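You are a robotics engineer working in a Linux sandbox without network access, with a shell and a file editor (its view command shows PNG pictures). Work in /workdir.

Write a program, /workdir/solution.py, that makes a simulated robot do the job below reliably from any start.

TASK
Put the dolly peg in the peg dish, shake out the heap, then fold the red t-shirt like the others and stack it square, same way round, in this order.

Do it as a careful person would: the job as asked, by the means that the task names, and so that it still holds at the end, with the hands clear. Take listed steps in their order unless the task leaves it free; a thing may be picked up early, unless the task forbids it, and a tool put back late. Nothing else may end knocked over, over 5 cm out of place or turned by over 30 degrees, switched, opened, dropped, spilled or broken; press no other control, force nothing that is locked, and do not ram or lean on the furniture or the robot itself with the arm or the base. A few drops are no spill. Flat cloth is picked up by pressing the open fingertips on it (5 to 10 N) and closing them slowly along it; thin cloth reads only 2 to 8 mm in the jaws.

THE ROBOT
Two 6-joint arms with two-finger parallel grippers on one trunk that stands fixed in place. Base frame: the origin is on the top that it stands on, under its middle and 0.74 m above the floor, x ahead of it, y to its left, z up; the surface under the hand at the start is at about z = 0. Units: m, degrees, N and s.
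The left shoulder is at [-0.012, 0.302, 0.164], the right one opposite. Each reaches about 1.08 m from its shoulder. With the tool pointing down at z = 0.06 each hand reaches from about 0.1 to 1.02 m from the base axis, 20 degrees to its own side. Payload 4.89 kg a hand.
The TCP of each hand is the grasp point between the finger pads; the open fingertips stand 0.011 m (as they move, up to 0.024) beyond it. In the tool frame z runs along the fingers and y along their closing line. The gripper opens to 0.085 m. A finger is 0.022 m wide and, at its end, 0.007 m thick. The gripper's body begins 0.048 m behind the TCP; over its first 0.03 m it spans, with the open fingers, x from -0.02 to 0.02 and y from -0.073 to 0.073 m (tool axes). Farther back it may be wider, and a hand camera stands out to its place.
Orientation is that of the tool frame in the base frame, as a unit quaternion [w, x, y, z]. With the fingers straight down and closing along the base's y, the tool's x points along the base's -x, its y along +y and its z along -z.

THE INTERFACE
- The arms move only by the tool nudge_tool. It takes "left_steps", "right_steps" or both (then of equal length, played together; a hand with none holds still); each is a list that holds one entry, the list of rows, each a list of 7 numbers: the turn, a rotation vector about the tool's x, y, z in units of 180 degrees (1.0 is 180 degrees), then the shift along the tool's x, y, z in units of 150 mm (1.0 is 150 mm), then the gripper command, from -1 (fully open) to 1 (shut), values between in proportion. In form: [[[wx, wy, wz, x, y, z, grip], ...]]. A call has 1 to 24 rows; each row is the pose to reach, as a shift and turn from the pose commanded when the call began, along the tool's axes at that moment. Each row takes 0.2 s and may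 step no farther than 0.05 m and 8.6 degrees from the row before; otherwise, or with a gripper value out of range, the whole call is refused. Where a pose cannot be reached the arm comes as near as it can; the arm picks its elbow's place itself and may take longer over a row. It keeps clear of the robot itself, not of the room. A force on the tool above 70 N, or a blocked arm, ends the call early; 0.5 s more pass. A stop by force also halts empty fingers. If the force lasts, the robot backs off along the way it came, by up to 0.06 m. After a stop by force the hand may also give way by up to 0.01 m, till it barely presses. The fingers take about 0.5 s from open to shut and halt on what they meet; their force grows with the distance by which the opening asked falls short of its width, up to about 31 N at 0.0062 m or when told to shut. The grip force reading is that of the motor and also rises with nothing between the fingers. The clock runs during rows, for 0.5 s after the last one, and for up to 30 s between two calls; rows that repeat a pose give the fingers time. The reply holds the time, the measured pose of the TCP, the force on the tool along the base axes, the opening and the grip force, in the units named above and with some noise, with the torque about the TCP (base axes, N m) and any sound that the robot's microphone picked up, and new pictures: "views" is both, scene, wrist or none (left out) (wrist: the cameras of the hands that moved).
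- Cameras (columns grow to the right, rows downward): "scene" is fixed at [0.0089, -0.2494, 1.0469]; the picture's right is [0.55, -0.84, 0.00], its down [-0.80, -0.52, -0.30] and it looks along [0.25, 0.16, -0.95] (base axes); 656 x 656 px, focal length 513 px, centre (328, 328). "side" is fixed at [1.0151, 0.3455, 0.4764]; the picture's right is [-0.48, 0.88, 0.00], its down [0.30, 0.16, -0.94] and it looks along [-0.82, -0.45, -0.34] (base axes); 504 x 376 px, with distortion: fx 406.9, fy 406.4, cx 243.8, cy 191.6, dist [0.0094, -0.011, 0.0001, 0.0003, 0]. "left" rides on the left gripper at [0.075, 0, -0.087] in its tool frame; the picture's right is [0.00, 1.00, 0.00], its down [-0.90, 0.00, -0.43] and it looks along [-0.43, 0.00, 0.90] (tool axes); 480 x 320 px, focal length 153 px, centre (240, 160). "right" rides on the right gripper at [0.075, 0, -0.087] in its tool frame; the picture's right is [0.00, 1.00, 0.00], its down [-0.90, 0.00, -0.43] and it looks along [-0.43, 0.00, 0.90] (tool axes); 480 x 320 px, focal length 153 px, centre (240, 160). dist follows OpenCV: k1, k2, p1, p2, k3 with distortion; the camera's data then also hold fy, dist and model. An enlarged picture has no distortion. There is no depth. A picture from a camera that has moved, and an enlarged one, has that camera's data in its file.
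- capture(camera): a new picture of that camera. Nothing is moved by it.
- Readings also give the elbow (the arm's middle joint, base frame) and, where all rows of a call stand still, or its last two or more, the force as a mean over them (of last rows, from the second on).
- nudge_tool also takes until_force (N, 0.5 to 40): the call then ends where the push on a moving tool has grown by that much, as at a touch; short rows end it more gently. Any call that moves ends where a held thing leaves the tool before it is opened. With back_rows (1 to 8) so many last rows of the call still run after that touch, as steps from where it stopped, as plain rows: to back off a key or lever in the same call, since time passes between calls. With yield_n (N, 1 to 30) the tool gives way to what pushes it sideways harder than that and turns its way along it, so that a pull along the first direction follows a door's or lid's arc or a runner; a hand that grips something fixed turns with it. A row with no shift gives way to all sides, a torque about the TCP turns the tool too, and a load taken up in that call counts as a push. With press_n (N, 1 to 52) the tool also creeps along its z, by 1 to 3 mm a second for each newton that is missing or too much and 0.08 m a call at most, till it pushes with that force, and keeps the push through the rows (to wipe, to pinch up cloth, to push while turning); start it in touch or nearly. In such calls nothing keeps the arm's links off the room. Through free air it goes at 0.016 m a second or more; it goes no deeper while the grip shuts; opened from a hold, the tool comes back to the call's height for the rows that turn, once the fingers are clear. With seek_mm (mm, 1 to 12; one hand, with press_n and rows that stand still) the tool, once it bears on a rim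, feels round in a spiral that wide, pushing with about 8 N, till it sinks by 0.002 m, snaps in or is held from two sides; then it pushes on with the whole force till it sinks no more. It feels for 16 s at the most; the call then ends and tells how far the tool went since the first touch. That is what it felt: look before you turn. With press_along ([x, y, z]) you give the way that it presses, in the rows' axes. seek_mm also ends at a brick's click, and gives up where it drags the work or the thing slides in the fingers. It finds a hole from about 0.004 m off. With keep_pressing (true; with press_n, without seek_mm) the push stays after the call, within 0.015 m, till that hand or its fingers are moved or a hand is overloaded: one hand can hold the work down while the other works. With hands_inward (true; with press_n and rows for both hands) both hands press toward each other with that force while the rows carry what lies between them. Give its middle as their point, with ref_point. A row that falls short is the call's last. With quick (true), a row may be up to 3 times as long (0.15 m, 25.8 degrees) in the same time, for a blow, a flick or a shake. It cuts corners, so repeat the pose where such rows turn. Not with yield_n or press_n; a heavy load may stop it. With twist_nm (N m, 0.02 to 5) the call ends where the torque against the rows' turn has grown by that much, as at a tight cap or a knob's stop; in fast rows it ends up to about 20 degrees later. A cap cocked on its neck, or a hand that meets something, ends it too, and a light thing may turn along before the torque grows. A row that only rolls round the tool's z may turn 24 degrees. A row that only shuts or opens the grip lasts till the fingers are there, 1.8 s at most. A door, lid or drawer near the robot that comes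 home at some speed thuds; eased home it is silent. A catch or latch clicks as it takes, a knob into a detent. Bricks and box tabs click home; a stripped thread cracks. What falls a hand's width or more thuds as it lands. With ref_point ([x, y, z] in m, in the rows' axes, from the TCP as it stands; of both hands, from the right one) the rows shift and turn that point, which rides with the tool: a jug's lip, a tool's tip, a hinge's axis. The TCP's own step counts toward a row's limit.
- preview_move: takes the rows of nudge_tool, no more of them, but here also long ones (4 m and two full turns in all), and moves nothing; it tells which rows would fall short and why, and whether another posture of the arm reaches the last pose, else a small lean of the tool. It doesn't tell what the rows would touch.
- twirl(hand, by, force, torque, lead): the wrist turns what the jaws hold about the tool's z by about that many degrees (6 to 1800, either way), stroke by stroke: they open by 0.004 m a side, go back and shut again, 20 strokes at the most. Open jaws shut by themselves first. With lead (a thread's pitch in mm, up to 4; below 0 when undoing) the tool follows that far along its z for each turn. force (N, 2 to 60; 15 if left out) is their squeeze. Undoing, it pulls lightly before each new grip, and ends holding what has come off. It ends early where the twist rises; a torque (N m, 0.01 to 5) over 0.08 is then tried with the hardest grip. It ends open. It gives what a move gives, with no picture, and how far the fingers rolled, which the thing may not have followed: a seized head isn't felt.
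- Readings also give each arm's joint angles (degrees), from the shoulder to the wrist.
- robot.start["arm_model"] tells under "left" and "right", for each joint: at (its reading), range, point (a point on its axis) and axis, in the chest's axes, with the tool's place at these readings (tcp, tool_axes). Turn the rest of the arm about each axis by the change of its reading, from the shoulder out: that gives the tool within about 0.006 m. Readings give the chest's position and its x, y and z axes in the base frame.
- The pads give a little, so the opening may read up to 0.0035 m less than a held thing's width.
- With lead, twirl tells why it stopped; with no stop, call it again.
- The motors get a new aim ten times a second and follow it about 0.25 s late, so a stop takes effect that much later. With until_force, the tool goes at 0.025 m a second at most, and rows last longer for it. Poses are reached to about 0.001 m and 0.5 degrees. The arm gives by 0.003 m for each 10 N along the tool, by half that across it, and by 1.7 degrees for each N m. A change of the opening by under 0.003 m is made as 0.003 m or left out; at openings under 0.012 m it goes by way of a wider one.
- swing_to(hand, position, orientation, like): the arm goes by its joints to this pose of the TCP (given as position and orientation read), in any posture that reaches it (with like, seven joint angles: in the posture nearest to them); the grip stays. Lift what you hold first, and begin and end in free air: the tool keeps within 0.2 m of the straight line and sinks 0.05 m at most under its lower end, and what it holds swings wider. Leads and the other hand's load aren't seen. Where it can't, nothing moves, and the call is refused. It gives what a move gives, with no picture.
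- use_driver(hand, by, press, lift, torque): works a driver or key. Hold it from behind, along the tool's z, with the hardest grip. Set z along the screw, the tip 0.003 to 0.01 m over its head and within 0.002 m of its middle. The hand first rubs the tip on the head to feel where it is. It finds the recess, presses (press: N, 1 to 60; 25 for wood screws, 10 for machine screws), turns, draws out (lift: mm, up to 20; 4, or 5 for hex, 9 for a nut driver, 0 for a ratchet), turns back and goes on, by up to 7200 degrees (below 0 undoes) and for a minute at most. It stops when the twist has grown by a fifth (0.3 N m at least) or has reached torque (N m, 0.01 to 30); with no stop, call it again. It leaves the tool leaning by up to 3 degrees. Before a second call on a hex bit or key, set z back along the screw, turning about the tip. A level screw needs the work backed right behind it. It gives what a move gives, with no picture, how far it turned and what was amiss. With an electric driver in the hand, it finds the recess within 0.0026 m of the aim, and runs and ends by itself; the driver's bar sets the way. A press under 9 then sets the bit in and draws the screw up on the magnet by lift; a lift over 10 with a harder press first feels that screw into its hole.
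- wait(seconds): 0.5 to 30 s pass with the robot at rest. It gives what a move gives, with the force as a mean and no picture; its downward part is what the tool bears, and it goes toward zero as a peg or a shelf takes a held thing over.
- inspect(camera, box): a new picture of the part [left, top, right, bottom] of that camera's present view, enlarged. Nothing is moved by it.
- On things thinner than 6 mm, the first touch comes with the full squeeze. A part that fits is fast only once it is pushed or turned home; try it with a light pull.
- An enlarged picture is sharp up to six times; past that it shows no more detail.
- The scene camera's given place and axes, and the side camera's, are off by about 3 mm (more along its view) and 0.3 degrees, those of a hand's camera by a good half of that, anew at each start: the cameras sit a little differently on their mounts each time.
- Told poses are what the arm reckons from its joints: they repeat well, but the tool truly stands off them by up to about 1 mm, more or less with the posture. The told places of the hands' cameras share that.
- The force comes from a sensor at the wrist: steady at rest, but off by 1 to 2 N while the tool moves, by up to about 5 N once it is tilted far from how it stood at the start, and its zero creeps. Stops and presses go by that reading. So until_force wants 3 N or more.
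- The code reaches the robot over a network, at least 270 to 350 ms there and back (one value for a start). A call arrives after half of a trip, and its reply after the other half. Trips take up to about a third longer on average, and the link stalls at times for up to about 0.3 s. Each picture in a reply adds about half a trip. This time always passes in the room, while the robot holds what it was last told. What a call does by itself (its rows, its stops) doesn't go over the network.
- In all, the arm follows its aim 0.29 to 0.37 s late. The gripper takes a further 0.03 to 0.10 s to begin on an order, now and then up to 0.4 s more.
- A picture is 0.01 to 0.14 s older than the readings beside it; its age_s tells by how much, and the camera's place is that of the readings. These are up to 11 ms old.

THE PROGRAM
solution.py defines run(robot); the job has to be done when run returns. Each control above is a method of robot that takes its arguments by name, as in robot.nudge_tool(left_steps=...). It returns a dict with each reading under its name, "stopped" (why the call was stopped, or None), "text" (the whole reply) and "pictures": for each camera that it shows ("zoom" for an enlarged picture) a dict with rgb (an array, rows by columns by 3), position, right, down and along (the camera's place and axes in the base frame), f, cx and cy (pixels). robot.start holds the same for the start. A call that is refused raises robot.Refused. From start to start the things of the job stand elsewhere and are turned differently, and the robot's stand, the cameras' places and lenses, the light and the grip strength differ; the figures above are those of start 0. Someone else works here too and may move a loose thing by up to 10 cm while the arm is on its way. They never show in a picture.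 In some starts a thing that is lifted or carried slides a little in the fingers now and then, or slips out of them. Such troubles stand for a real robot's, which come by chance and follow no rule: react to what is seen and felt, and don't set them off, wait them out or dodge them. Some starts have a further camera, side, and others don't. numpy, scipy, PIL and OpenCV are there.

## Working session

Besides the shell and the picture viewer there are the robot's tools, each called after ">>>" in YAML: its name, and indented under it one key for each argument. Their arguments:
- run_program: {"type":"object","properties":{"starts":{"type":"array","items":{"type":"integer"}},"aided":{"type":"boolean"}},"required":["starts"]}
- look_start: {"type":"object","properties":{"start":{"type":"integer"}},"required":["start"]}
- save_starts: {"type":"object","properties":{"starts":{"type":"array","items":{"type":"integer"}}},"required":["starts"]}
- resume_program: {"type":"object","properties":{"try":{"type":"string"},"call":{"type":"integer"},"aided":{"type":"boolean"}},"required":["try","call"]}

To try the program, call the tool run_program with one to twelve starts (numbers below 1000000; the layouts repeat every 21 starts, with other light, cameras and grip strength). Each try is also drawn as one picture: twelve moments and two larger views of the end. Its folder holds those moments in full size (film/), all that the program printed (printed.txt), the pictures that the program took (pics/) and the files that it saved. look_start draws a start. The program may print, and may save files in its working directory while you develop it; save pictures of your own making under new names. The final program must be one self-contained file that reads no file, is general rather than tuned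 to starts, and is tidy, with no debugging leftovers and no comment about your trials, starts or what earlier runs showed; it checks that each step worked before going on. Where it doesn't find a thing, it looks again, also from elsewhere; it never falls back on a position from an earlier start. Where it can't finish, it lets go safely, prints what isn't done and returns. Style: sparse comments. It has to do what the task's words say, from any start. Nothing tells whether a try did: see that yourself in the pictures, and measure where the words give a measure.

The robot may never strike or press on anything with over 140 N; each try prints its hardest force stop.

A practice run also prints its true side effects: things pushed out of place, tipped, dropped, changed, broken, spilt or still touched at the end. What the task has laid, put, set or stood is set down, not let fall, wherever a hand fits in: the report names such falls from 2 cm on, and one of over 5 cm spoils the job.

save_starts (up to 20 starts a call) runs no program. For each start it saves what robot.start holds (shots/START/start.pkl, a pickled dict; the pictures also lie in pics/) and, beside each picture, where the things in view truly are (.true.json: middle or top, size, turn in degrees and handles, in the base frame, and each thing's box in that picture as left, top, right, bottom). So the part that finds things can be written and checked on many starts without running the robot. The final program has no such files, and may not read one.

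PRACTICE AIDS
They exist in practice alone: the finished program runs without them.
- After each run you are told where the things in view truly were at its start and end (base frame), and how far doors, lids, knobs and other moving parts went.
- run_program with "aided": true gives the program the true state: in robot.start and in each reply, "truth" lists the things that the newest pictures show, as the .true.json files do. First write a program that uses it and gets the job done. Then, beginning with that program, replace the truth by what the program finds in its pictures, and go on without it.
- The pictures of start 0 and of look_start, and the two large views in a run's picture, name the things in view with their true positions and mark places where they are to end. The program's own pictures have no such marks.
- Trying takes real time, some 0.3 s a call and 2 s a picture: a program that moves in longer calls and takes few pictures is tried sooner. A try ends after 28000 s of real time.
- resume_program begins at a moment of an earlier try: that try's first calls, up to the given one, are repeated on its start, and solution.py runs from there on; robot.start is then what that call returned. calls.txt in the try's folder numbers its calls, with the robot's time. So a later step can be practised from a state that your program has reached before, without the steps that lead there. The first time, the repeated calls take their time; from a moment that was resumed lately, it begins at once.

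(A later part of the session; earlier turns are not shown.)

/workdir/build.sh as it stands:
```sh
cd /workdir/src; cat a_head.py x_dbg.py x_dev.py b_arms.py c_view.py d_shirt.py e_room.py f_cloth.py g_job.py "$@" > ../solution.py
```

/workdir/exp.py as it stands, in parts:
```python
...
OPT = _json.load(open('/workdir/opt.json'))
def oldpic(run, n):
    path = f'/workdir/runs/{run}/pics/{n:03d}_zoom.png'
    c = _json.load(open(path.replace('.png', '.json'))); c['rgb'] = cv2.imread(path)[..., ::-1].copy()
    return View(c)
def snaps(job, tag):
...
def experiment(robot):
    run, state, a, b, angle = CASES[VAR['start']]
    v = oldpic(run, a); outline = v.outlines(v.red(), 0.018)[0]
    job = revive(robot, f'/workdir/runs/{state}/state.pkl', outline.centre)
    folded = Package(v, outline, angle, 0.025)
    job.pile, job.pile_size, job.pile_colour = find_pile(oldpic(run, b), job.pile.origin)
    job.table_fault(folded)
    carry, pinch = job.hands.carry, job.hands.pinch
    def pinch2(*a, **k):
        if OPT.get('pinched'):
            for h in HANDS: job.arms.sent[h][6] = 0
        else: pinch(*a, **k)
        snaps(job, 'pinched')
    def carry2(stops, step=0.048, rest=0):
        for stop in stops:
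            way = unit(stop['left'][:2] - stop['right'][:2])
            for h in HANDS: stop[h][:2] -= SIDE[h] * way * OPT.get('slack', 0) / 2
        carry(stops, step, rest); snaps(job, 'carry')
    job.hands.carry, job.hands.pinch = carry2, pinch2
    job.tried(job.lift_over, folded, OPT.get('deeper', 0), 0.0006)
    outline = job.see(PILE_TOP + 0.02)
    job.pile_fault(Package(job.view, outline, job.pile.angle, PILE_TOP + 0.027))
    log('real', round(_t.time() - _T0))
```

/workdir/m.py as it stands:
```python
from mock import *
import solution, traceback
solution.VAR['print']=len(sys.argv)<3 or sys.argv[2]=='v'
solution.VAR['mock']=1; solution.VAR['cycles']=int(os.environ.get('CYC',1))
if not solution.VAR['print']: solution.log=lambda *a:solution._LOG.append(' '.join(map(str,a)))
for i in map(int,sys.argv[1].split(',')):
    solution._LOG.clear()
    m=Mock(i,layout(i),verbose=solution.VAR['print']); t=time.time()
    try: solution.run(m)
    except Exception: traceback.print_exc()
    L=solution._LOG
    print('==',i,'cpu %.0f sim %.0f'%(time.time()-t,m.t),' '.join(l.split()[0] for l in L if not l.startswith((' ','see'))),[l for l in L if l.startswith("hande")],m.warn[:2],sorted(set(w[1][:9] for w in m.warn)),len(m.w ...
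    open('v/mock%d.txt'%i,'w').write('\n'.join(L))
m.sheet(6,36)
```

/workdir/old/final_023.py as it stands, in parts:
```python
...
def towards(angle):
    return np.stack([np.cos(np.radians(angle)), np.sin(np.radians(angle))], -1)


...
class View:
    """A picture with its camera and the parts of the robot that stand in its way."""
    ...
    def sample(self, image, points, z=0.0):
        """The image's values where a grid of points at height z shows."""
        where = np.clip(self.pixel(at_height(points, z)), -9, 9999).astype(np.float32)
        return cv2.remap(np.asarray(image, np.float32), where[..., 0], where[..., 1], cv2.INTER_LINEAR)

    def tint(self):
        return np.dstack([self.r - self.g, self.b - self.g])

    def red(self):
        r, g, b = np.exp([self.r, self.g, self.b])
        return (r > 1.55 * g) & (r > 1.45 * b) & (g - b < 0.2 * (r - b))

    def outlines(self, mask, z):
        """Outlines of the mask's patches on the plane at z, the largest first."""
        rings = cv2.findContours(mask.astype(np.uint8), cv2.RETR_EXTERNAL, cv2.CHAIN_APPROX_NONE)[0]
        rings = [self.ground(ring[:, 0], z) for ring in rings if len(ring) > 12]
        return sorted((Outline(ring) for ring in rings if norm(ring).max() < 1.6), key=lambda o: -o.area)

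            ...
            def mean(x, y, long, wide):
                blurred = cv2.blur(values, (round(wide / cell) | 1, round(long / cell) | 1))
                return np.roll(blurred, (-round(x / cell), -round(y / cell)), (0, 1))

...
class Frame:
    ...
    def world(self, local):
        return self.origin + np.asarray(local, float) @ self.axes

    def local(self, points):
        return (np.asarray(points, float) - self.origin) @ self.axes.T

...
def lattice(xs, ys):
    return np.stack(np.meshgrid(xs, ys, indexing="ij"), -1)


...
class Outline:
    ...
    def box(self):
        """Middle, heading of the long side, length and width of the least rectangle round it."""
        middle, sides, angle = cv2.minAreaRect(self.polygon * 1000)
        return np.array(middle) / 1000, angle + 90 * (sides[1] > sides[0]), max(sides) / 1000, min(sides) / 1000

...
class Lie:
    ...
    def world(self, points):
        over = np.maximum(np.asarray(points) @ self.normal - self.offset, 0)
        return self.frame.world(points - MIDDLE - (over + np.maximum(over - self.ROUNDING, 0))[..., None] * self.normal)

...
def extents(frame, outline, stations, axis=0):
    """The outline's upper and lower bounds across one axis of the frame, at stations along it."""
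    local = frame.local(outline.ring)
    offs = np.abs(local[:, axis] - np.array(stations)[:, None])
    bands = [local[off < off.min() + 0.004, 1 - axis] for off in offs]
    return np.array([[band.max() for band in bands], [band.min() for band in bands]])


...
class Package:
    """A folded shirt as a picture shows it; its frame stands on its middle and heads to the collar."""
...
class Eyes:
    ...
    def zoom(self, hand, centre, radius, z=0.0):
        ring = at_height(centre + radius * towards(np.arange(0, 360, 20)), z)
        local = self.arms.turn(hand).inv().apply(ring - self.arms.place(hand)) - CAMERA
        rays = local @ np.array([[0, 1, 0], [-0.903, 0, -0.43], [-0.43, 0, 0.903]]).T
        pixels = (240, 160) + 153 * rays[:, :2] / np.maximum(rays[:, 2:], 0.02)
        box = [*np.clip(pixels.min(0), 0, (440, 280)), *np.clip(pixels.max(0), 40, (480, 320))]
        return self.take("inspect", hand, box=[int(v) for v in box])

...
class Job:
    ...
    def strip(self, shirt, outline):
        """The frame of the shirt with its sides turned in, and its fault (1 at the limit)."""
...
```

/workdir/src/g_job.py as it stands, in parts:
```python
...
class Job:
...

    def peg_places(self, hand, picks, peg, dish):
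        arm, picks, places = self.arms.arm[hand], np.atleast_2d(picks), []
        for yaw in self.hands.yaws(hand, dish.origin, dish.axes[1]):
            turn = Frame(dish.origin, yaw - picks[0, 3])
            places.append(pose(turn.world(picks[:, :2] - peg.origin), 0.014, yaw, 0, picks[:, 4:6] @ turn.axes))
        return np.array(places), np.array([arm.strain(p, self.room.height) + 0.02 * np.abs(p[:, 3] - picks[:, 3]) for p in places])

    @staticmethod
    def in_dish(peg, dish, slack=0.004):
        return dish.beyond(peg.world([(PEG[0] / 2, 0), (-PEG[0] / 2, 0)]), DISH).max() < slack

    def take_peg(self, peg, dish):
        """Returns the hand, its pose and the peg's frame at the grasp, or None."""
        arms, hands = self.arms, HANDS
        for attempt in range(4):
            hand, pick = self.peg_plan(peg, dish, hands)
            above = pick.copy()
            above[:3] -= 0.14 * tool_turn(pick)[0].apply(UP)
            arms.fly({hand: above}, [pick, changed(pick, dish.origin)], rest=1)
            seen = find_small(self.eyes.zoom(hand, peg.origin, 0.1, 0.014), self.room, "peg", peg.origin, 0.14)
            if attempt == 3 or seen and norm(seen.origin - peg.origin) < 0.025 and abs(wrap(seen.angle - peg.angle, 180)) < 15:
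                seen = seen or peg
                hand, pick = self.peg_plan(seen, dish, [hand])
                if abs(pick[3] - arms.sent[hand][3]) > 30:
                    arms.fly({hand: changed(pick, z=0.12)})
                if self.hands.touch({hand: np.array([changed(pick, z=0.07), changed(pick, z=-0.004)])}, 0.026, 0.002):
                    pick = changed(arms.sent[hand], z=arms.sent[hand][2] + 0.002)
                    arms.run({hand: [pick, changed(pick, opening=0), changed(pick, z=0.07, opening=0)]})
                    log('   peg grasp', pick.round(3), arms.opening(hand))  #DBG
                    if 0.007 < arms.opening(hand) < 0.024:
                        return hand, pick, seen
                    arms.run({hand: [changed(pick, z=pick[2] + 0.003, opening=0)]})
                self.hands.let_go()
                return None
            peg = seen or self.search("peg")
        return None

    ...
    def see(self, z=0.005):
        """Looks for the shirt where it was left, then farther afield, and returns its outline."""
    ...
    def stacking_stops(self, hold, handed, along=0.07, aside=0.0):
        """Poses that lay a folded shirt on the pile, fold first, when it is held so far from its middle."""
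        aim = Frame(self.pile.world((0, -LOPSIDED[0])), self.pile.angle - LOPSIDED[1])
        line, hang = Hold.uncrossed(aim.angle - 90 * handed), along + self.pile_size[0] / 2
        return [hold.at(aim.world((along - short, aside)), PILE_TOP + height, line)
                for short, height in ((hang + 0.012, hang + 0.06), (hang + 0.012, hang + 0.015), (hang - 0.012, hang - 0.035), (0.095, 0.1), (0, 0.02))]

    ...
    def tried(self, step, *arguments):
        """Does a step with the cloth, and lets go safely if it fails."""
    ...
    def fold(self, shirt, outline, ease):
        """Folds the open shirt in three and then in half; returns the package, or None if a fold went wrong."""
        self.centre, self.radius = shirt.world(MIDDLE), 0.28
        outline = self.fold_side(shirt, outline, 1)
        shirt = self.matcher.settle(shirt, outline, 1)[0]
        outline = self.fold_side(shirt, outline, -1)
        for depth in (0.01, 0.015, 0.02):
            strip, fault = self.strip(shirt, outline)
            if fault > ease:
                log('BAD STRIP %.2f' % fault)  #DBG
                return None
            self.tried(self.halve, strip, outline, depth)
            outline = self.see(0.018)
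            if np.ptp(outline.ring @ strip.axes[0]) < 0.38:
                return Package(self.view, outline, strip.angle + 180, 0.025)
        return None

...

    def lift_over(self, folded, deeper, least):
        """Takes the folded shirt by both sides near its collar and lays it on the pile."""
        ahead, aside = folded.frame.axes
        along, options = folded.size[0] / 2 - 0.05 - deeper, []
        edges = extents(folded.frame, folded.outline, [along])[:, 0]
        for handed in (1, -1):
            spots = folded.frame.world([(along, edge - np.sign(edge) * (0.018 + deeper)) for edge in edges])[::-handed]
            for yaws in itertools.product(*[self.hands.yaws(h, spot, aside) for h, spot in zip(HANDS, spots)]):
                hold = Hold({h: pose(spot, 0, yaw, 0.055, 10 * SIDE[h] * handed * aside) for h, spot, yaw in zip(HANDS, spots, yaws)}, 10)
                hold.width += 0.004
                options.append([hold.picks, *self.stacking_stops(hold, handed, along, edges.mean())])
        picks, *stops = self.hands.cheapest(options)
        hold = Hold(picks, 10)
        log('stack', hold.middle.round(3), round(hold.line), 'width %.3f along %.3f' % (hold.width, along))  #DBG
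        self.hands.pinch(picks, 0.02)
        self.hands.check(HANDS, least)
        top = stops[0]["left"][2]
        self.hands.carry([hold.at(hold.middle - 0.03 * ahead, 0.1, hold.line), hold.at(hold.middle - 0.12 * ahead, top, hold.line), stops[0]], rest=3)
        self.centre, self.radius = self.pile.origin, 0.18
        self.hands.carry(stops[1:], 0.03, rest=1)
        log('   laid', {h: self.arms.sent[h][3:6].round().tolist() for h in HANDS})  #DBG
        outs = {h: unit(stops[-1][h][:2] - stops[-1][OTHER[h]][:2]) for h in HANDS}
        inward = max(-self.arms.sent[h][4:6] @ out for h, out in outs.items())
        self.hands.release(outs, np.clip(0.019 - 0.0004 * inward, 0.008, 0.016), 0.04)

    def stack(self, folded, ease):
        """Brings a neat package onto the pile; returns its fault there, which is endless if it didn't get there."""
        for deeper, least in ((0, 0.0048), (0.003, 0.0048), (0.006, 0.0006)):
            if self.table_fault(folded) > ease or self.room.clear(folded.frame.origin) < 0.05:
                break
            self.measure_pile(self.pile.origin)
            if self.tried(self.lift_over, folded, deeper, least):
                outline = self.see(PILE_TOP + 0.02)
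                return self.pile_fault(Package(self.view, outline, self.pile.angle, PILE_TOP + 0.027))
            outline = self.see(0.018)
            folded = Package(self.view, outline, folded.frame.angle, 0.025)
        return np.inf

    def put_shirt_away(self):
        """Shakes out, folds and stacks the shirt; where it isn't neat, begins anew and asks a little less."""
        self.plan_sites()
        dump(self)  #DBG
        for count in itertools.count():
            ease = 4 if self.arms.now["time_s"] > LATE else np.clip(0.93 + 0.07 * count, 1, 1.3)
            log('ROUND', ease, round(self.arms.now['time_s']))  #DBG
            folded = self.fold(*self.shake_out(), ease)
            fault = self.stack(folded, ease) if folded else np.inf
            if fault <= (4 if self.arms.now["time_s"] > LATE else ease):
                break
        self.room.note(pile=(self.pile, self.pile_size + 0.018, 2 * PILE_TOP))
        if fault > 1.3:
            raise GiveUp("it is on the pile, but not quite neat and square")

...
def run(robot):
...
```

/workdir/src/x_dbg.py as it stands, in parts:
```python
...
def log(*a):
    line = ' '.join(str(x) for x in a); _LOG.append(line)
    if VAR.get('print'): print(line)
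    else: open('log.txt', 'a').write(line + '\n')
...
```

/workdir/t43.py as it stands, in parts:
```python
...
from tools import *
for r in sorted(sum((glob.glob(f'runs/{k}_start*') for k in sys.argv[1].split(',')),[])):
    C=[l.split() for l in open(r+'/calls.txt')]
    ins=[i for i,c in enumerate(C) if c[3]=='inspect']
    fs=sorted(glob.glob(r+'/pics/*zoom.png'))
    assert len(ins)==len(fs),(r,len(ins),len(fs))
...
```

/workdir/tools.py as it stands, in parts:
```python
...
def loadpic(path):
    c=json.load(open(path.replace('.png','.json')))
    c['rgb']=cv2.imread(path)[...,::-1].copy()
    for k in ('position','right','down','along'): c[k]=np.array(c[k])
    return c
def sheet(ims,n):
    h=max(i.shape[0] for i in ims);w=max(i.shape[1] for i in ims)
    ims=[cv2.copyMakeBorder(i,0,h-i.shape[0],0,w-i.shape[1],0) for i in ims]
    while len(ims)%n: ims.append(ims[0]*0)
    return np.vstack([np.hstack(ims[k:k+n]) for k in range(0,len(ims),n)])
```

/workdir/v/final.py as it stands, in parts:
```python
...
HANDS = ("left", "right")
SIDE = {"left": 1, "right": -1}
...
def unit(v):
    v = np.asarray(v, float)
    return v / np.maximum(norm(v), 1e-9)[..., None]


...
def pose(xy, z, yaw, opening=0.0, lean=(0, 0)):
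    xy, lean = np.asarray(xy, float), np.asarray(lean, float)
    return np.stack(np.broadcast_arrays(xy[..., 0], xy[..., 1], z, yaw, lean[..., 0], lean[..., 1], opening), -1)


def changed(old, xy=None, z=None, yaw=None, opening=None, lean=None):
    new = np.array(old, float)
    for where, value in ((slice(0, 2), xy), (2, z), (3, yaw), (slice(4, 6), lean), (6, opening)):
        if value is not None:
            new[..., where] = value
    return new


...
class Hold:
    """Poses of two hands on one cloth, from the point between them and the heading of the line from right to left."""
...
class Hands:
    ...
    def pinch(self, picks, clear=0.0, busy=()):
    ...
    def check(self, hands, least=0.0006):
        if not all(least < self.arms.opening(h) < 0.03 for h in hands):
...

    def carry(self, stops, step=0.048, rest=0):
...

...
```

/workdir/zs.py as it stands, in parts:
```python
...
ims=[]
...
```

View /workdir/v/a.jpg

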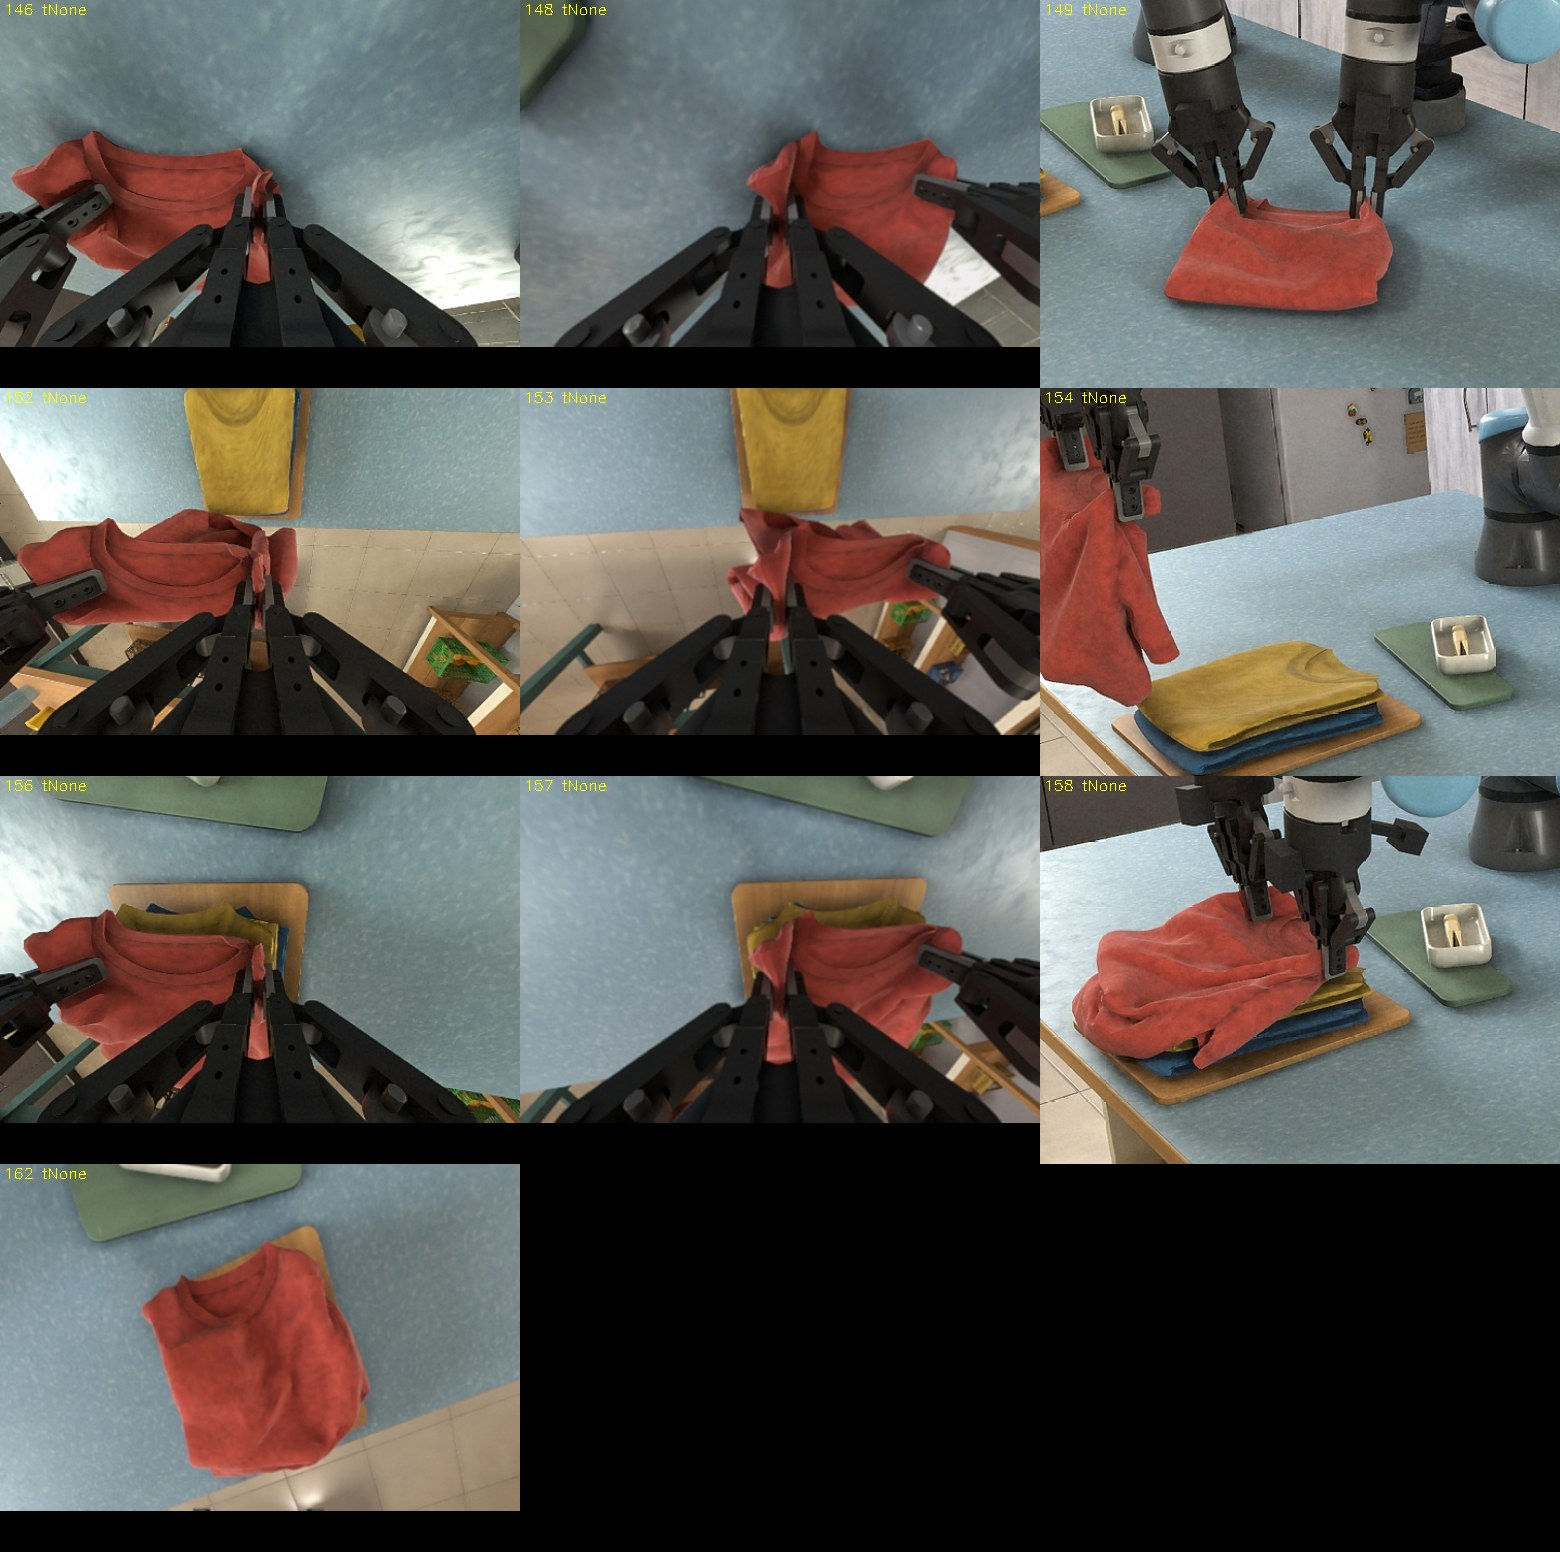

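```bash
cd /workdir; python3 - <<'E'
s=open('exp.py').read()
s=s.replace("""        snaps(job, 'pinched')
""","""        snaps(job, 'pinched')
        if OPT.get('relax'):
            sent = job.arms.sent; way = unit(sent['left'][:2] - sent['right'][:2])
            carry([{h: changed(sent[h], sent[h][:2] - SIDE[h] * way * OPT['relax'] / 2, sent[h][2] + 0.004) for h in HANDS}], 0.03, 2); snaps(job, 'relaxed')
""")
s=s.replace("""        carry(stops, step, rest); snaps(job, 'carry')
""","""        if rest == 3 and OPT.get('steps'):
            carry([{h: (stops[0][h] + job.arms.sent[h]) / 2 for h in HANDS}], step); snaps(job, 'half')
            carry(stops[:1], step); snaps(job, 'lifted')
            stops = stops[1:]
        carry(stops, step, rest); snaps(job, 'carry')
""")
open('exp.py','w').write(s)
E
echo '{"pinched":1,"pics":0,"relax":0.012,"slack":0.016,"steps":1}' > opt.json
```

```text
(no output)
```

>>> resume_program:
  try: "023_start3004"
  call: 113

```text
start 3004: the program ran to its end; ended at 355 s after 8 calls; force stops 0; side effects: none; picture: runs/026_start3004/film.png
truly, at the start (base frame, m): dolly peg middle [0.31, -0.331, 0.016], turned -28.0 degrees; peg dish top [0.308, -0.205, 0.012], turned 62.0 degrees; red t-shirt middle [0.359, 0.355, 0.032], its own corners (two of the hem, then the upper outer ends) [[0.377, 0.361, 0.021], [0.358, 0.369, 0.001], [0.331, 0.298, 0.001], [0.349, 0.462, 0.007]], the middle of its top edge [0.297, 0.367, 0.001], 20% lying open; folded yellow t-shirt middle [0.555, -0.202, 0.039], turned 92.0 degrees; folded blue t-shirt middle [0.556, -0.194, 0.018], turned 89.0 degrees; linen board middle [0.556, -0.197, 0.004], turned 90.0 degrees; peg board middle [0.337, -0.208, 0.004],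 turned 81.0 degrees; peg dish middle [0.308, -0.205, 0.02], turned 62.0 degrees
truly, at the end (base frame, m): dolly peg middle [0.311, -0.204, 0.02], turned 61.0 degrees; peg dish top [0.308, -0.205, 0.012], turned 62.0 degrees; red t-shirt middle [0.585, -0.218, 0.061], its own corners (two of the hem, then the upper outer ends) [[0.506, -0.247, 0.051], [0.646, -0.308, 0.017], [0.615, -0.161, 0.051], [0.534, -0.255, 0.066]], the middle of its top edge [0.457, -0.199, 0.051], 32% lying open; folded yellow t-shirt middle [0.555, -0.202, 0.039], turned 92.0 degrees; folded blue t-shirt middle [0.556, -0.194, 0.018], turned 89.0 degrees; linen board middle [0.556, -0.197, 0.004], turned 90.0 degrees; peg board middle [0.337, -0.208, 0.004], turned 81.0 degrees
```

```bash
cd /workdir; tail -n +5 runs/026_start3004/log.txt | cut -c1-220
```

```text
stack [0.299 0.108] 132 width 0.146 along 0.060
pinched 322.4 {'left': (0.0068, 12.8, [5.5, -7.6, 8.0]), 'right': (0.0081, 21.5, [-8.0, 5.3, 12.7])}
relaxed 335.6 {'left': (0.0047, 21.9, [2.1, -4.2, 2.1]), 'right': (0.0071, 20.0, [-2.8, -0.3, 7.9])}
half 336.8 {'left': (0.0043, 22.1, [2.5, -4.4, -0.2]), 'right': (0.0071, 19.3, [-3.5, 1.5, -0.7])}
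lifted 338.0 {'left': (0.0047, 22.2, [3.6, -4.9, 0.2]), 'right': (0.0071, 19.2, [-3.9, 2.2, -0.8])}
carry 343.9 {'left': (0.0043, 21.9, [-0.6, -6.0, 1.8]), 'right': (0.0071, 19.2, [-0.3, 4.9, -1.0])}
carry 347.7 {'left': (0.0043, 21.7, [0.4, -8.8, 2.7]), 'right': (0.0071, 19.3, [0.5, 6.6, 0.4])}
   laid {'left': [-1.0, 5.0, -20.0], 'right': [-1.0, 0.0, 10.0]}
see 354 [  0.565  -0.201 170.943   0.241   0.22 ] 0.042 
folded [ 0.562 -0.203] 173 size [0.242 0.222] fill 0.79 jut 0.009 collar 0.076 0.012 creases 0.031 [0.66 1.53 1.4  0.74 1.83 1.03 0.34 0.56 0.  ]
RESULT [-0.006 -0.   ] -9 [0.014 0.032] fault 1.83
real 237
```

```bash
cd /workdir; cat > t44.py <<'E'
import glob,cv2,sys,os,json
import numpy as np
from tools import *
sys.path.insert(0,'old')
import final_023 as S
BAD={('3003',127),('3004',137),('3010',138),('3020',138),('3021',473),('3021',636),('3021',839),('3022',331)}
ims=[]
for r in sorted(sum((glob.glob(f'runs/{k}_start*') for k in sys.argv[1].split(',')),[])):
    fs=sorted(glob.glob(r+'/pics/*zoom.png')); strip=None; pack=None
    for n,f in enumerate(fs):
        v=S.View(loadpic(f)); h,w=v.r.shape
        t=v.tint()[h//2-15:h//2+15,w//2-15:w//2+15].mean((0,1))
        if t[1]<-0.6 and t.sum()<-0.3:
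            if strip is None or pack is None: continue
            pv,o=pack; m,ang,_,_=strip.box()
            if S.towards(ang)@(o.centre-m)<0: ang+=180
            k=S.Package(pv,o,ang,0.025); along=k.size[0]/2-0.05
            up=S.extents(k.frame,o,[along])[:,0]; lo=S.extents(k.frame,strip,[along])[:,0]
            hem=S.extents(k.frame,strip,lo*0.8,1)[0]
            num=int(os.path.basename(f)[:3]); bad=(r[14:],num) in BAD
            print(r[5:8],r[14:],num,'BAD ' if bad else '    ','inset',np.round((up-lo)*[1,-1]*1000),'hem beyond grip',np.round((hem-along)*1000),'w',np.round([np.ptp(up)*1000,np.ptp(lo)*1000]),'len',round(k.size[0]*1000))
            if bad or len(sys.argv)>2:
                g=k.frame.world(S.lattice(np.arange(150,-150,-1),np.arange(150,-150,-1))/1000)
                im=np.ascontiguousarray(pv.sample(pv.rgb[...,::-1],g,0.018).astype(np.uint8))
                cv2.polylines(im,[np.int32(150-k.frame.local(strip.ring)[:,::-1]*1000)],True,(0,255,0),1)
                for e in up: cv2.circle(im,(int(150-(e-np.sign(e)*0.018)*1000),int(150-along*1000)),3,(255,255,255),-1)
                cv2.putText(im,r[14:]+':'+str(num),(3,14),0,.5,(0,255,255) if bad else (255,255,255),1); ims.append(im)
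            pack=None; continue
        os_=v.outlines(v.red(),0.005)
        if not os_ or os_[0].area<0.02: continue
        _,_,l,wd=os_[0].box()
        if l>0.4 and wd<0.24: strip=os_[0]; pack=None
        elif l<0.27 and wd>0.15: pack=(v,v.outlines(v.red(),0.018)[0])
cv2.imwrite('v/a.jpg',sheet(ims,6),[1,90])
E
python3 t44.py 022,020; python3 t44.py 023 all
```

```text
020 1000 139      inset [ 7. -0.] hem beyond grip [25. 18.] w [172. 166.] len 226
020 1001 132      inset [1. 1.] hem beyond grip [18. 24.] w [181. 179.] len 222
020 1002 201      inset [10.  6.] hem beyond grip [13. 21.] w [164. 148.] len 221
020 1002 212      inset [80. 13.] hem beyond grip [-4.  7.] w [157.  63.] len 227
020 1002 337      inset [7. 6.] hem beyond grip [26. 28.] w [168. 155.] len 219
020 1002 476      inset [ 3. -2.] hem beyond grip [25. 23.] w [170. 169.] len 224
020 1003 156      inset [5. 8.] hem beyond grip [26. 41.] w [175. 163.] len 214
020 1004 139      inset [8. 6.] hem beyond grip [10. 26.] w [168. 154.] len 224
020 1005 309      inset [ 2. -4.] hem beyond grip [37. 16.] w [171. 173.] len 214
020 1006 150      inset [-1.  7.] hem beyond grip [18. 20.] w [177. 170.] len 227
020 1006 396      inset [1. 4.] hem beyond grip [32. 27.] w [176. 170.] len 216
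020 1008 153      inset [13. 14.] hem beyond grip [32. 40.] w [181. 154.] len 215
020 1008 287      inset [ 4. -3.] hem beyond grip [26. 22.] w [171. 170.] len 222
020 1008 389      inset [ 4. 16.] hem beyond grip [28. 32.] w [179. 159.] len 219
020 1009 157      inset [7. 6.] hem beyond grip [18. 21.] w [187. 175.] len 228
020 1010 144      inset [-1.  6.] hem beyond grip [17. 27.] w [168. 163.] len 225
020 1011 140      inset [6. 9.] hem beyond grip [16. 16.] w [180. 165.] len 224
020 1011 151      inset [-4. 11.] hem beyond grip [12. 15.] w [172. 165.] len 227
020 1011 372      inset [ 1. -1.] hem beyond grip [17. 19.] w [173. 172.] len 226
022 2000 345      inset [-3.  1.] hem beyond grip [40. 18.] w [175. 178.] len 218
022 2001 252      inset [10. -6.] hem beyond grip [19. 26.] w [167. 164.] len 219
022 2002 295      inset [-2.  1.] hem beyond grip [27. 26.] w [170. 171.] len 215
022 2003 222      inset [-1.  5.] hem beyond grip [31. 35.] w [175. 171.] len 217
022 2003 233      inset [-6.  1.] hem beyond grip [27. 40.] w [167. 172.] len 215
022 2003 365      inset [3. 0.] hem beyond grip [29. 15.] w [171. 168.] len 224
022 2004 218      inset [9. 7.] hem beyond grip [17. 24.] w [183. 168.] len 224
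022 2005 138      inset [-3.  5.] hem beyond grip [14. 27.] w [175. 173.] len 225
022 2006 134      inset [0. 5.] hem beyond grip [24. 16.] w [168. 162.] len 225
022 2007 132      inset [12.  2.] hem beyond grip [24. 15.] w [187. 173.] len 226
022 2009 122      inset [5. 5.] hem beyond grip [19. 28.] w [181. 171.] len 218
022 2015 457      inset [-6.  5.] hem beyond grip [20. 23.] w [180. 181.] len 222
022 2018 176      inset [2. 0.] hem beyond grip [29. 30.] w [171. 169.] len 213
022 2018 292      inset [6. 7.] hem beyond grip [30. 21.] w [174. 160.] len 225
022 2020 134      inset [5. 3.] hem beyond grip [41. 28.] w [180. 172.] len 217
022 2020 250      inset [-0.  9.] hem beyond grip [20. 18.] w [174. 166.] len 223
022 2020 359      inset [ 1. -0.] hem beyond grip [41. 28.] w [167. 167.] len 209
022 2020 466      inset [1. 9.] hem beyond grip [30. 21.] w [176. 167.] len 219
023 3003 125      inset [1. 1.] hem beyond grip [17.  0.] w [179. 177.] len 237
023 3003 254      inset [15.  4.] hem beyond grip [44. 37.] w [182. 163.] len 216
023 3003 265      inset [7. 1.] hem beyond grip [47. 37.] w [170. 163.] len 216
023 3003 385      inset [10. -2.] hem beyond grip [38. 39.] w [184. 176.] len 216
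023 3004 137 BAD  inset [-1. 16.] hem beyond grip [23. 30.] w [182. 168.] len 220
023 3004 309      inset [4. 1.] hem beyond grip [28. 21.] w [170. 165.] len 220
023 3006 155      inset [9. 7.] hem beyond grip [31. 36.] w [177. 161.] len 220
023 3009 184      inset [15.  6.] hem beyond grip [39. 34.] w [181. 160.] len 216
023 3010 138 BAD  inset [4. 9.] hem beyond grip [13.  7.] w [183. 169.] len 235
023 3010 261      inset [-7. 14.] hem beyond grip [21. 23.] w [179. 172.] len 225
023 3016 131      inset [6. 6.] hem beyond grip [25. 27.] w [188. 176.] len 225
023 3016 271      inset [11.  7.] hem beyond grip [26.  8.] w [185. 167.] len 225
023 3018 230      inset [5. 6.] hem beyond grip [24. 32.] w [178. 167.] len 216
023 3019 150      inset [ 1. -0.] hem beyond grip [29. 38.] w [171. 170.] len 212
023 3020 138 BAD  inset [10. 12.] hem beyond grip [23. 28.] w [178. 157.] len 221
023 3020 278      inset [ 2. 11.] hem beyond grip [21. 30.] w [176. 164.] len 221
023 3021 219      inset [ 4. 12.] hem beyond grip [38. 21.] w [166. 150.] len 213
023 3021 230      inset [-10.  14.] hem beyond grip [17.  7.] w [152. 147.] len 221
023 3021 241      inset [-18.  29.] hem beyond grip [4. 1.] w [156. 145.] len 223
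023 3021 357      inset [ 0. -5.] hem beyond grip [29. 13.] w [167. 172.] len 221
023 3021 473 BAD  inset [7. 3.] hem beyond grip [14. 26.] w [168. 158.] len 223
023 3021 636 BAD  inset [12.  3.] hem beyond grip [14. 22.] w [164. 149.] len 227
023 3021 839 BAD  inset [ 8. -1.] hem beyond grip [25. 24.] w [167. 161.] len 219
023 3022 331 BAD  inset [ 5. 20.] hem beyond grip [34. 22.] w [171. 145.] len 215
023 3022 440      inset [ 2. -2.] hem beyond grip [47. 29.] w [160. 161.] len 202
023 3023 313      inset [6. 3.] hem beyond grip [30. 22.] w [179. 169.] len 217Traceback (most recent call last):
  File "/workdir/t44.py", line 34, in <module>
    cv2.imwrite('v/a.jpg',sheet(ims,6),[1,90])
                          ~~~~~^^^^^^^
  File "/workdir/tools.py", line 30, in sheet
    h=max(i.shape[0] for i in ims);w=max(i.shape[1] for i in ims)
ValueError: max() iterable argument is empty
```

View /workdir/v/a.jpg

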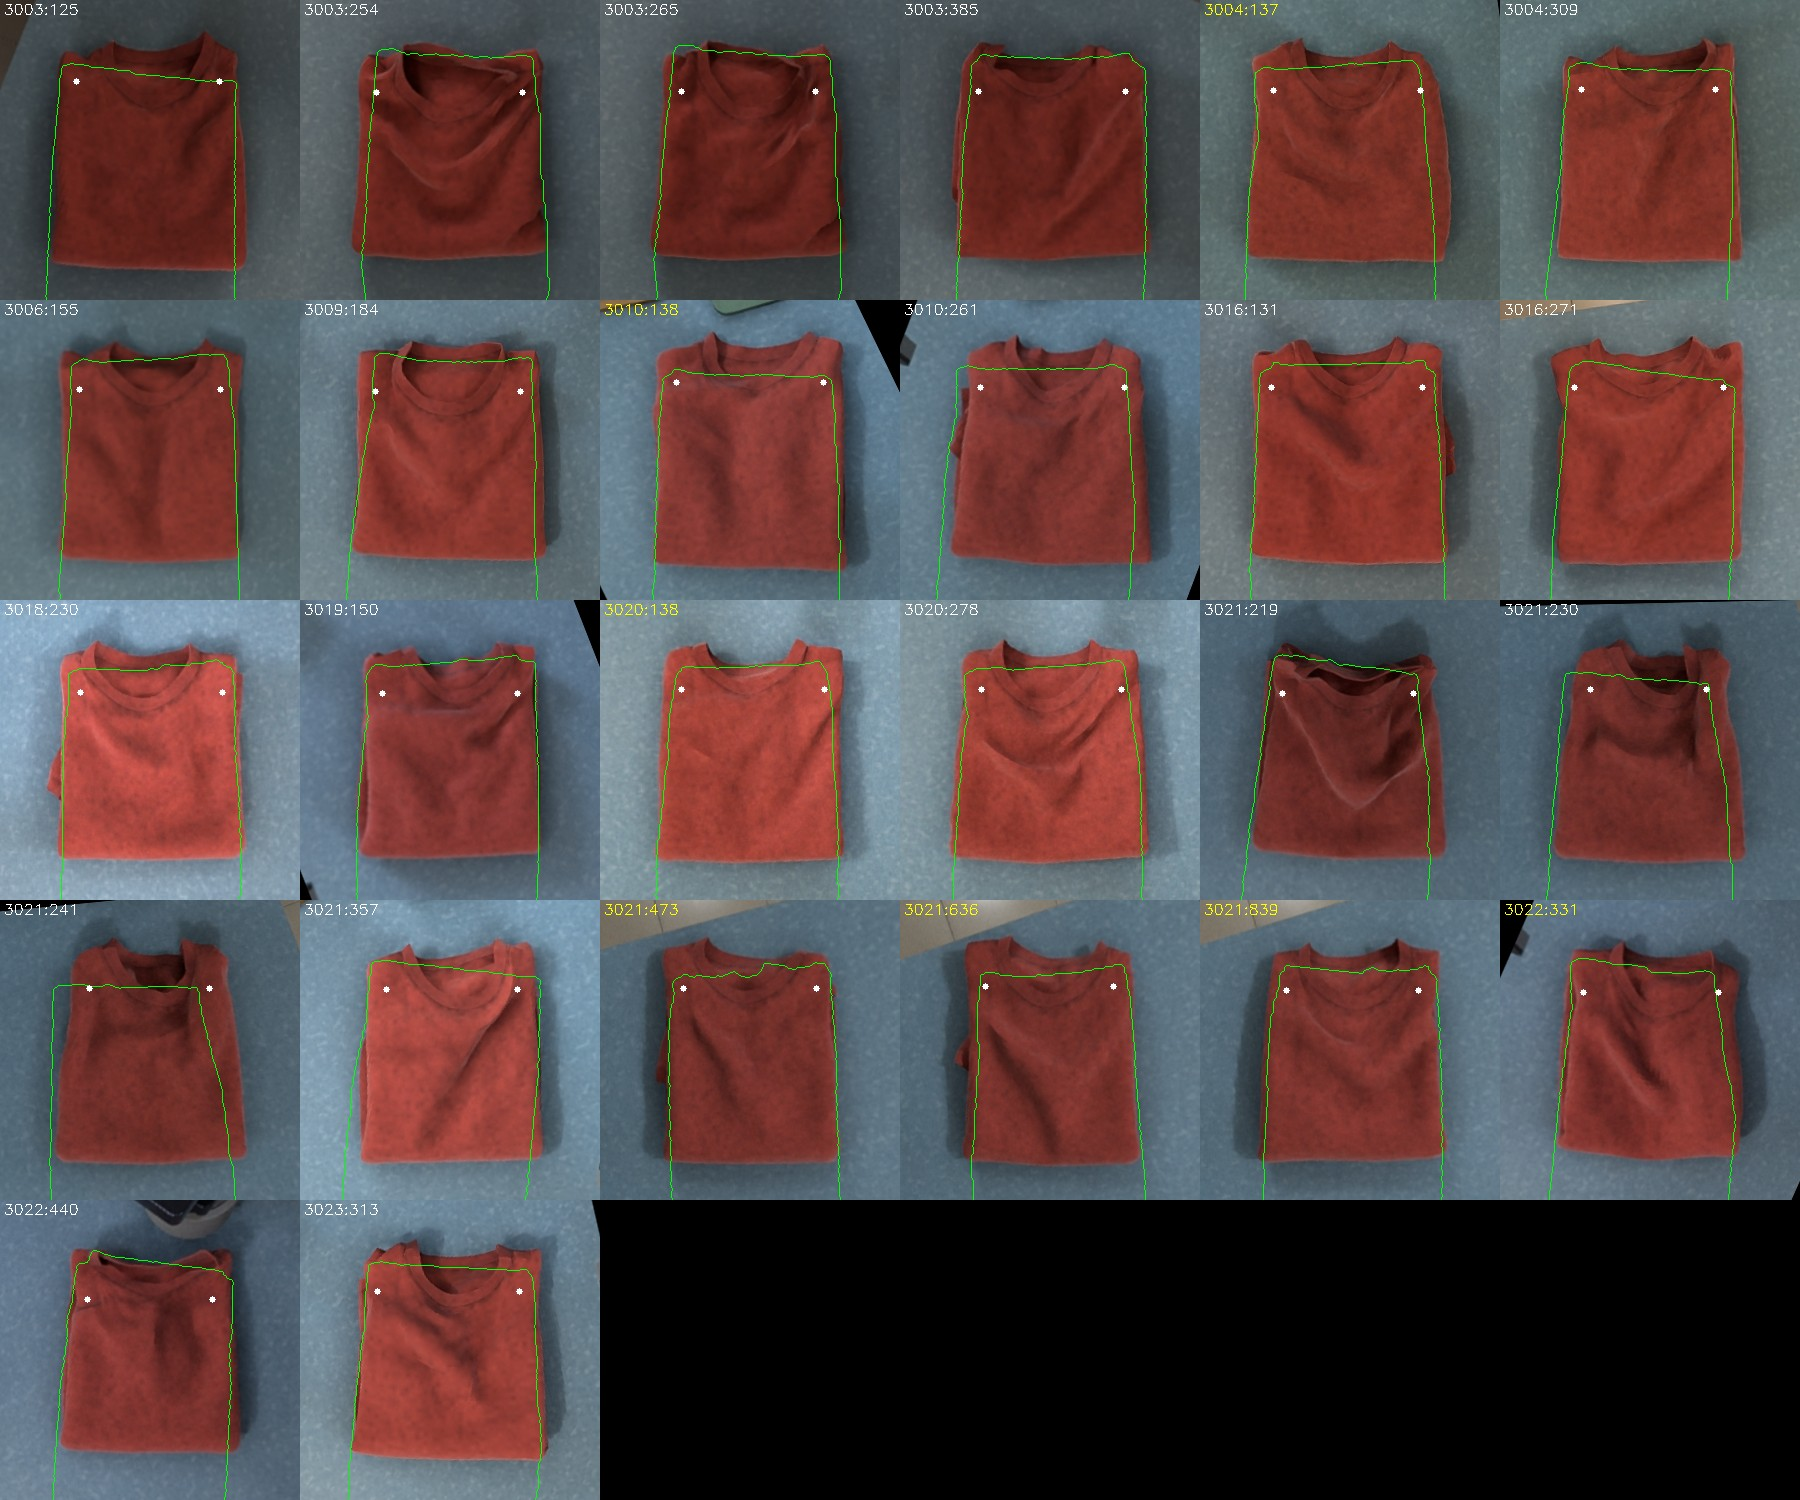

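```bash
cd /workdir; rm -rf old/src_023; cp -r src old/src_023; python3 - <<'E'
p='src/g_job.py'; s=open(p).read()
def rep(old,new):
    global s
    assert s.count(old)==1,old
    s=s.replace(old,new)
rep('''returns the package, or None if a fold went wrong."""''','''returns the package and its lower layer's outline, or None."""''')
rep('''            outline = self.see(0.018)
            if np.ptp(outline.ring @ strip.axes[0]) < 0.38:
                return Package(self.view, outline, strip.angle + 180, 0.025)
''','''            under, outline = outline, self.see(0.018)
            if np.ptp(outline.ring @ strip.axes[0]) < 0.38:
                return Package(self.view, outline, strip.angle + 180, 0.025), under
''')
rep('''    def lift_over(self, folded, deeper, least):
        """Takes the folded shirt by both sides near its collar and lays it on the pile."""
        ahead, aside = folded.frame.axes
        along, options = folded.size[0] / 2 - 0.05 - deeper, []
        edges = extents(folded.frame, folded.outline, [along])[:, 0]
        for handed in (1, -1):
            spots = folded.frame.world([(along, edge - np.sign(edge) * (0.018 + deeper)) for edge in edges])[::-handed]
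            for yaws in itertools.product(*[self.hands.yaws(h, spot, aside) for h, spot in zip(HANDS, spots)]):
                hold = Hold({h: pose(spot, 0, yaw, 0.055, 10 * SIDE[h] * handed * aside) for h, spot, yaw in zip(HANDS, spots, yaws)}, 10)
                hold.width += 0.004
                options.append([hold.picks, *self.stacking_stops(hold, handed, along, edges.mean())])
''','''    @staticmethod
    def package_grips(folded, under, deeper):
        """Places at both sides near the collar where the jaws get the lower layer too, and the openings for them."""
        along, hem = folded.size[0] / 2 - 0.05, extents(folded.frame, under, (-0.06, 0.06), 1)[0].min()
        along -= np.clip(along + 0.023 - hem, deeper, 0.012)
        upper, lower = (extents(folded.frame, outline, [along])[:, 0] for outline in (folded.outline, under))
        extra = np.clip((upper - lower) * (1, -1) - 0.004, deeper, 0.012)
        log('   extra', extra.round(3), round(folded.size[0] / 2 - 0.05 - along, 3))  #DBG
        return np.c_[[along] * 2, upper - (0.018 + extra) * (1, -1)], 0.055 + extra

    def lift_over(self, folded, under, deeper, least):
        """Takes the folded shirt by both sides and lays it on the pile."""
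        (ahead, aside), options = folded.frame.axes, []
        places, openings = self.package_grips(folded, under, deeper)
        for handed in (1, -1):
            spots = folded.frame.world(places)[::-handed]
            for yaws in itertools.product(*[self.hands.yaws(h, spot, aside) for h, spot in zip(HANDS, spots)]):
                hold = Hold({h: pose(spot, 0, yaw, opening, 10 * SIDE[h] * handed * aside)
                             for h, spot, yaw, opening in zip(HANDS, spots, yaws, openings[::-handed])}, 10)
                hold.width += 0.004
                options.append([hold.picks, *self.stacking_stops(hold, handed, *places.mean(0))])
''')
rep('''(hold.width, along))  #DBG
        self.hands.pinch(picks, 0.02)
        self.hands.check(HANDS, least)
''','''(hold.width, places[0, 0]))  #DBG
        self.hands.pinch(picks, 0.02)
        # The jaws tell whether they hold all the layers only once they are off the table.
        self.arms.run({h: [changed(p, z=p[2] + 0.008)] for h, p in self.arms.sent.items()}, rest=2)
        log('   raised', [self.arms.opening(h) for h in HANDS])  #DBG
        self.hands.check(HANDS, least)
''')
rep('''    def stack(self, folded, ease):''','''    def stack(self, folded, under, ease):''')
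rep('''((0, 0.0048), (0.003, 0.0048), (0.006, 0.0006))''','''((0, 0.0049), (0.004, 0.0049), (0.008, 0.0006))''')
rep('''self.tried(self.lift_over, folded, deeper, least)''','''self.tried(self.lift_over, folded, under, deeper, least)''')
rep('''self.stack(folded, ease) if folded''','''self.stack(*folded, ease) if folded''')
open(p,'w').write(s)
s=open('exp.py').read()
rep("job.tried(job.lift_over, folded, OPT.get('deeper', 0), 0.0006)","v = oldpic(run, OPT['strip']); under = v.outlines(v.red(), 0.005)[0]\n    job.tried(job.lift_over, folded, under, OPT.get('deeper', 0), 0.0006)")
open('exp.py','w').write(s)
E
echo '{"pics":0,"strip":125}' > opt.json; sh build.sh; python3 m.py 2 q; grep -A6 extra v/mock2.txt | cut -c1-200
```

```text
== 2 cpu 25 sim 235 handedness ROUND trail trail ends lay shoulder lay REACH fold fold strip halve folded stack folded RESULT ['handedness [438. 371.  38.  14. 148. 142.  29.  23.]'] [] [] 0
   extra [0. 0.] 0.0
   costs [ 467.  462.   40.   14. 1215. 1210.   57.   51.]
stack [0.418 0.272] 61 width 0.160 along 0.057
   pinched {'left': ([0.457, 0.341, 0.001], [-29.0, -5.0, -9.0], 0.006, 0), 'right': ([0.379, 0.203, 0.001], [-29.0, 5.0, 9.0], 0.006, 0)}
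   raised [0.006, 0.006]
   laid {'left': [-48.0, -7.0, -7.0], 'right': [-48.0, 1.0, -3.0]}
see 232 [  0.287  -0.188 135.036   0.219   0.191] 0.039 
```

>>> resume_program:
  try: "023_start3004"
  call: 109

```text
start 3004: the program ran to its end; ended at 354 s after 11 calls; force stops 0; side effects: none; picture: runs/027_start3004/film.png
truly, at the start (base frame, m): dolly peg middle [0.31, -0.331, 0.016], turned -28.0 degrees; peg dish top [0.308, -0.205, 0.012], turned 62.0 degrees; red t-shirt middle [0.359, 0.355, 0.032], its own corners (two of the hem, then the upper outer ends) [[0.377, 0.361, 0.021], [0.358, 0.369, 0.001], [0.331, 0.298, 0.001], [0.349, 0.462, 0.007]], the middle of its top edge [0.297, 0.367, 0.001], 20% lying open; folded yellow t-shirt middle [0.555, -0.202, 0.039], turned 92.0 degrees; folded blue t-shirt middle [0.556, -0.194, 0.018], turned 89.0 degrees; linen board middle [0.556, -0.197, 0.004], turned 90.0 degrees; peg board middle [0.337, -0.208, 0.004], turned 81.0 degrees; peg dish middle [0.308, -0.205, 0.02], turned 62.0 degrees
truly, at the end (base frame, m): dolly peg middle [0.311, -0.204, 0.02], turned 61.0 degrees; peg dish top [0.308, -0.205, 0.012], turned 62.0 degrees; red t-shirt middle [0.561, -0.195, 0.065], its own corners (two of the hem, then the upper outer ends) [[0.498, -0.226, 0.056], [0.498, -0.187, 0.06], [0.577, -0.195, 0.055], [0.533, -0.262, 0.059]], the middle of its top edge [0.451, -0.199, 0.051], 28% lying open; folded yellow t-shirt middle [0.555, -0.202, 0.039], turned 91.0 degrees; folded blue t-shirt middle [0.556, -0.194, 0.018], turned 89.0 degrees; linen board middle [0.556, -0.197, 0.004], turned 90.0 degrees; peg board middle [0.337, -0.208, 0.004], turned 81.0 degrees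; peg dish middle [0.308, -0.205, 0.02], turned 62.0 degrees
```

```bash
cd /workdir; tail -n +3 runs/027_start3004/log.txt | cut -c1-220; python3 zs.py 027_start3004 0 3 520
```

```text
folded [0.342 0.15 ] 222 size [0.22  0.202] fill 0.89 jut 0.005 collar 0.054 0.005 creases 0.020 [0.15 0.83 0.39 0.39 0.38]
   extra [0.    0.012] 0.001
   costs [  725.    48.   695.    29. 13238.  7715. 18638. 13155.]
stack [0.304 0.105] 132 width 0.135 along 0.059
   pinched {'left': ([0.262, 0.152, 0.009], [42.0, -16.0, -24.0], 0.0093, 12.3), 'right': ([0.348, 0.059, 0.007], [42.0, -7.0, 7.0], 0.0093, 12.2)}
pinched 333.3 {'left': (0.0093, 21.6, [8.5, -11.0, 12.3]), 'right': (0.0093, 21.7, [-9.0, 9.1, 12.2])}
   raised [0.0084, 0.0081]
carry 342.3 {'left': (0.0077, 20.0, [0.0, -16.4, 0.4]), 'right': (0.0077, 19.9, [-0.7, 15.6, 0.7])}
carry 346.0 {'left': (0.0077, 19.8, [0.6, -16.3, 1.2]), 'right': (0.0077, 20.7, [1.5, 15.4, 1.8])}
   laid {'left': [-1.0, -0.0, -10.0], 'right': [-1.0, 0.0, 10.0]}
see 354 [ 0.55  -0.193  2.43   0.22   0.203] 0.039 
folded [ 0.549 -0.195] 185 size [0.221 0.204] fill 0.87 jut 0.004 collar 0.068 -0.004 creases 0.023 [0.33 0.72 0.95 0.32 0.73 0.75 0.53 0.17 0.  ]
RESULT [ 0.008 -0.009] 3 [-0.007  0.015] fault 0.95
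real 236
2
```

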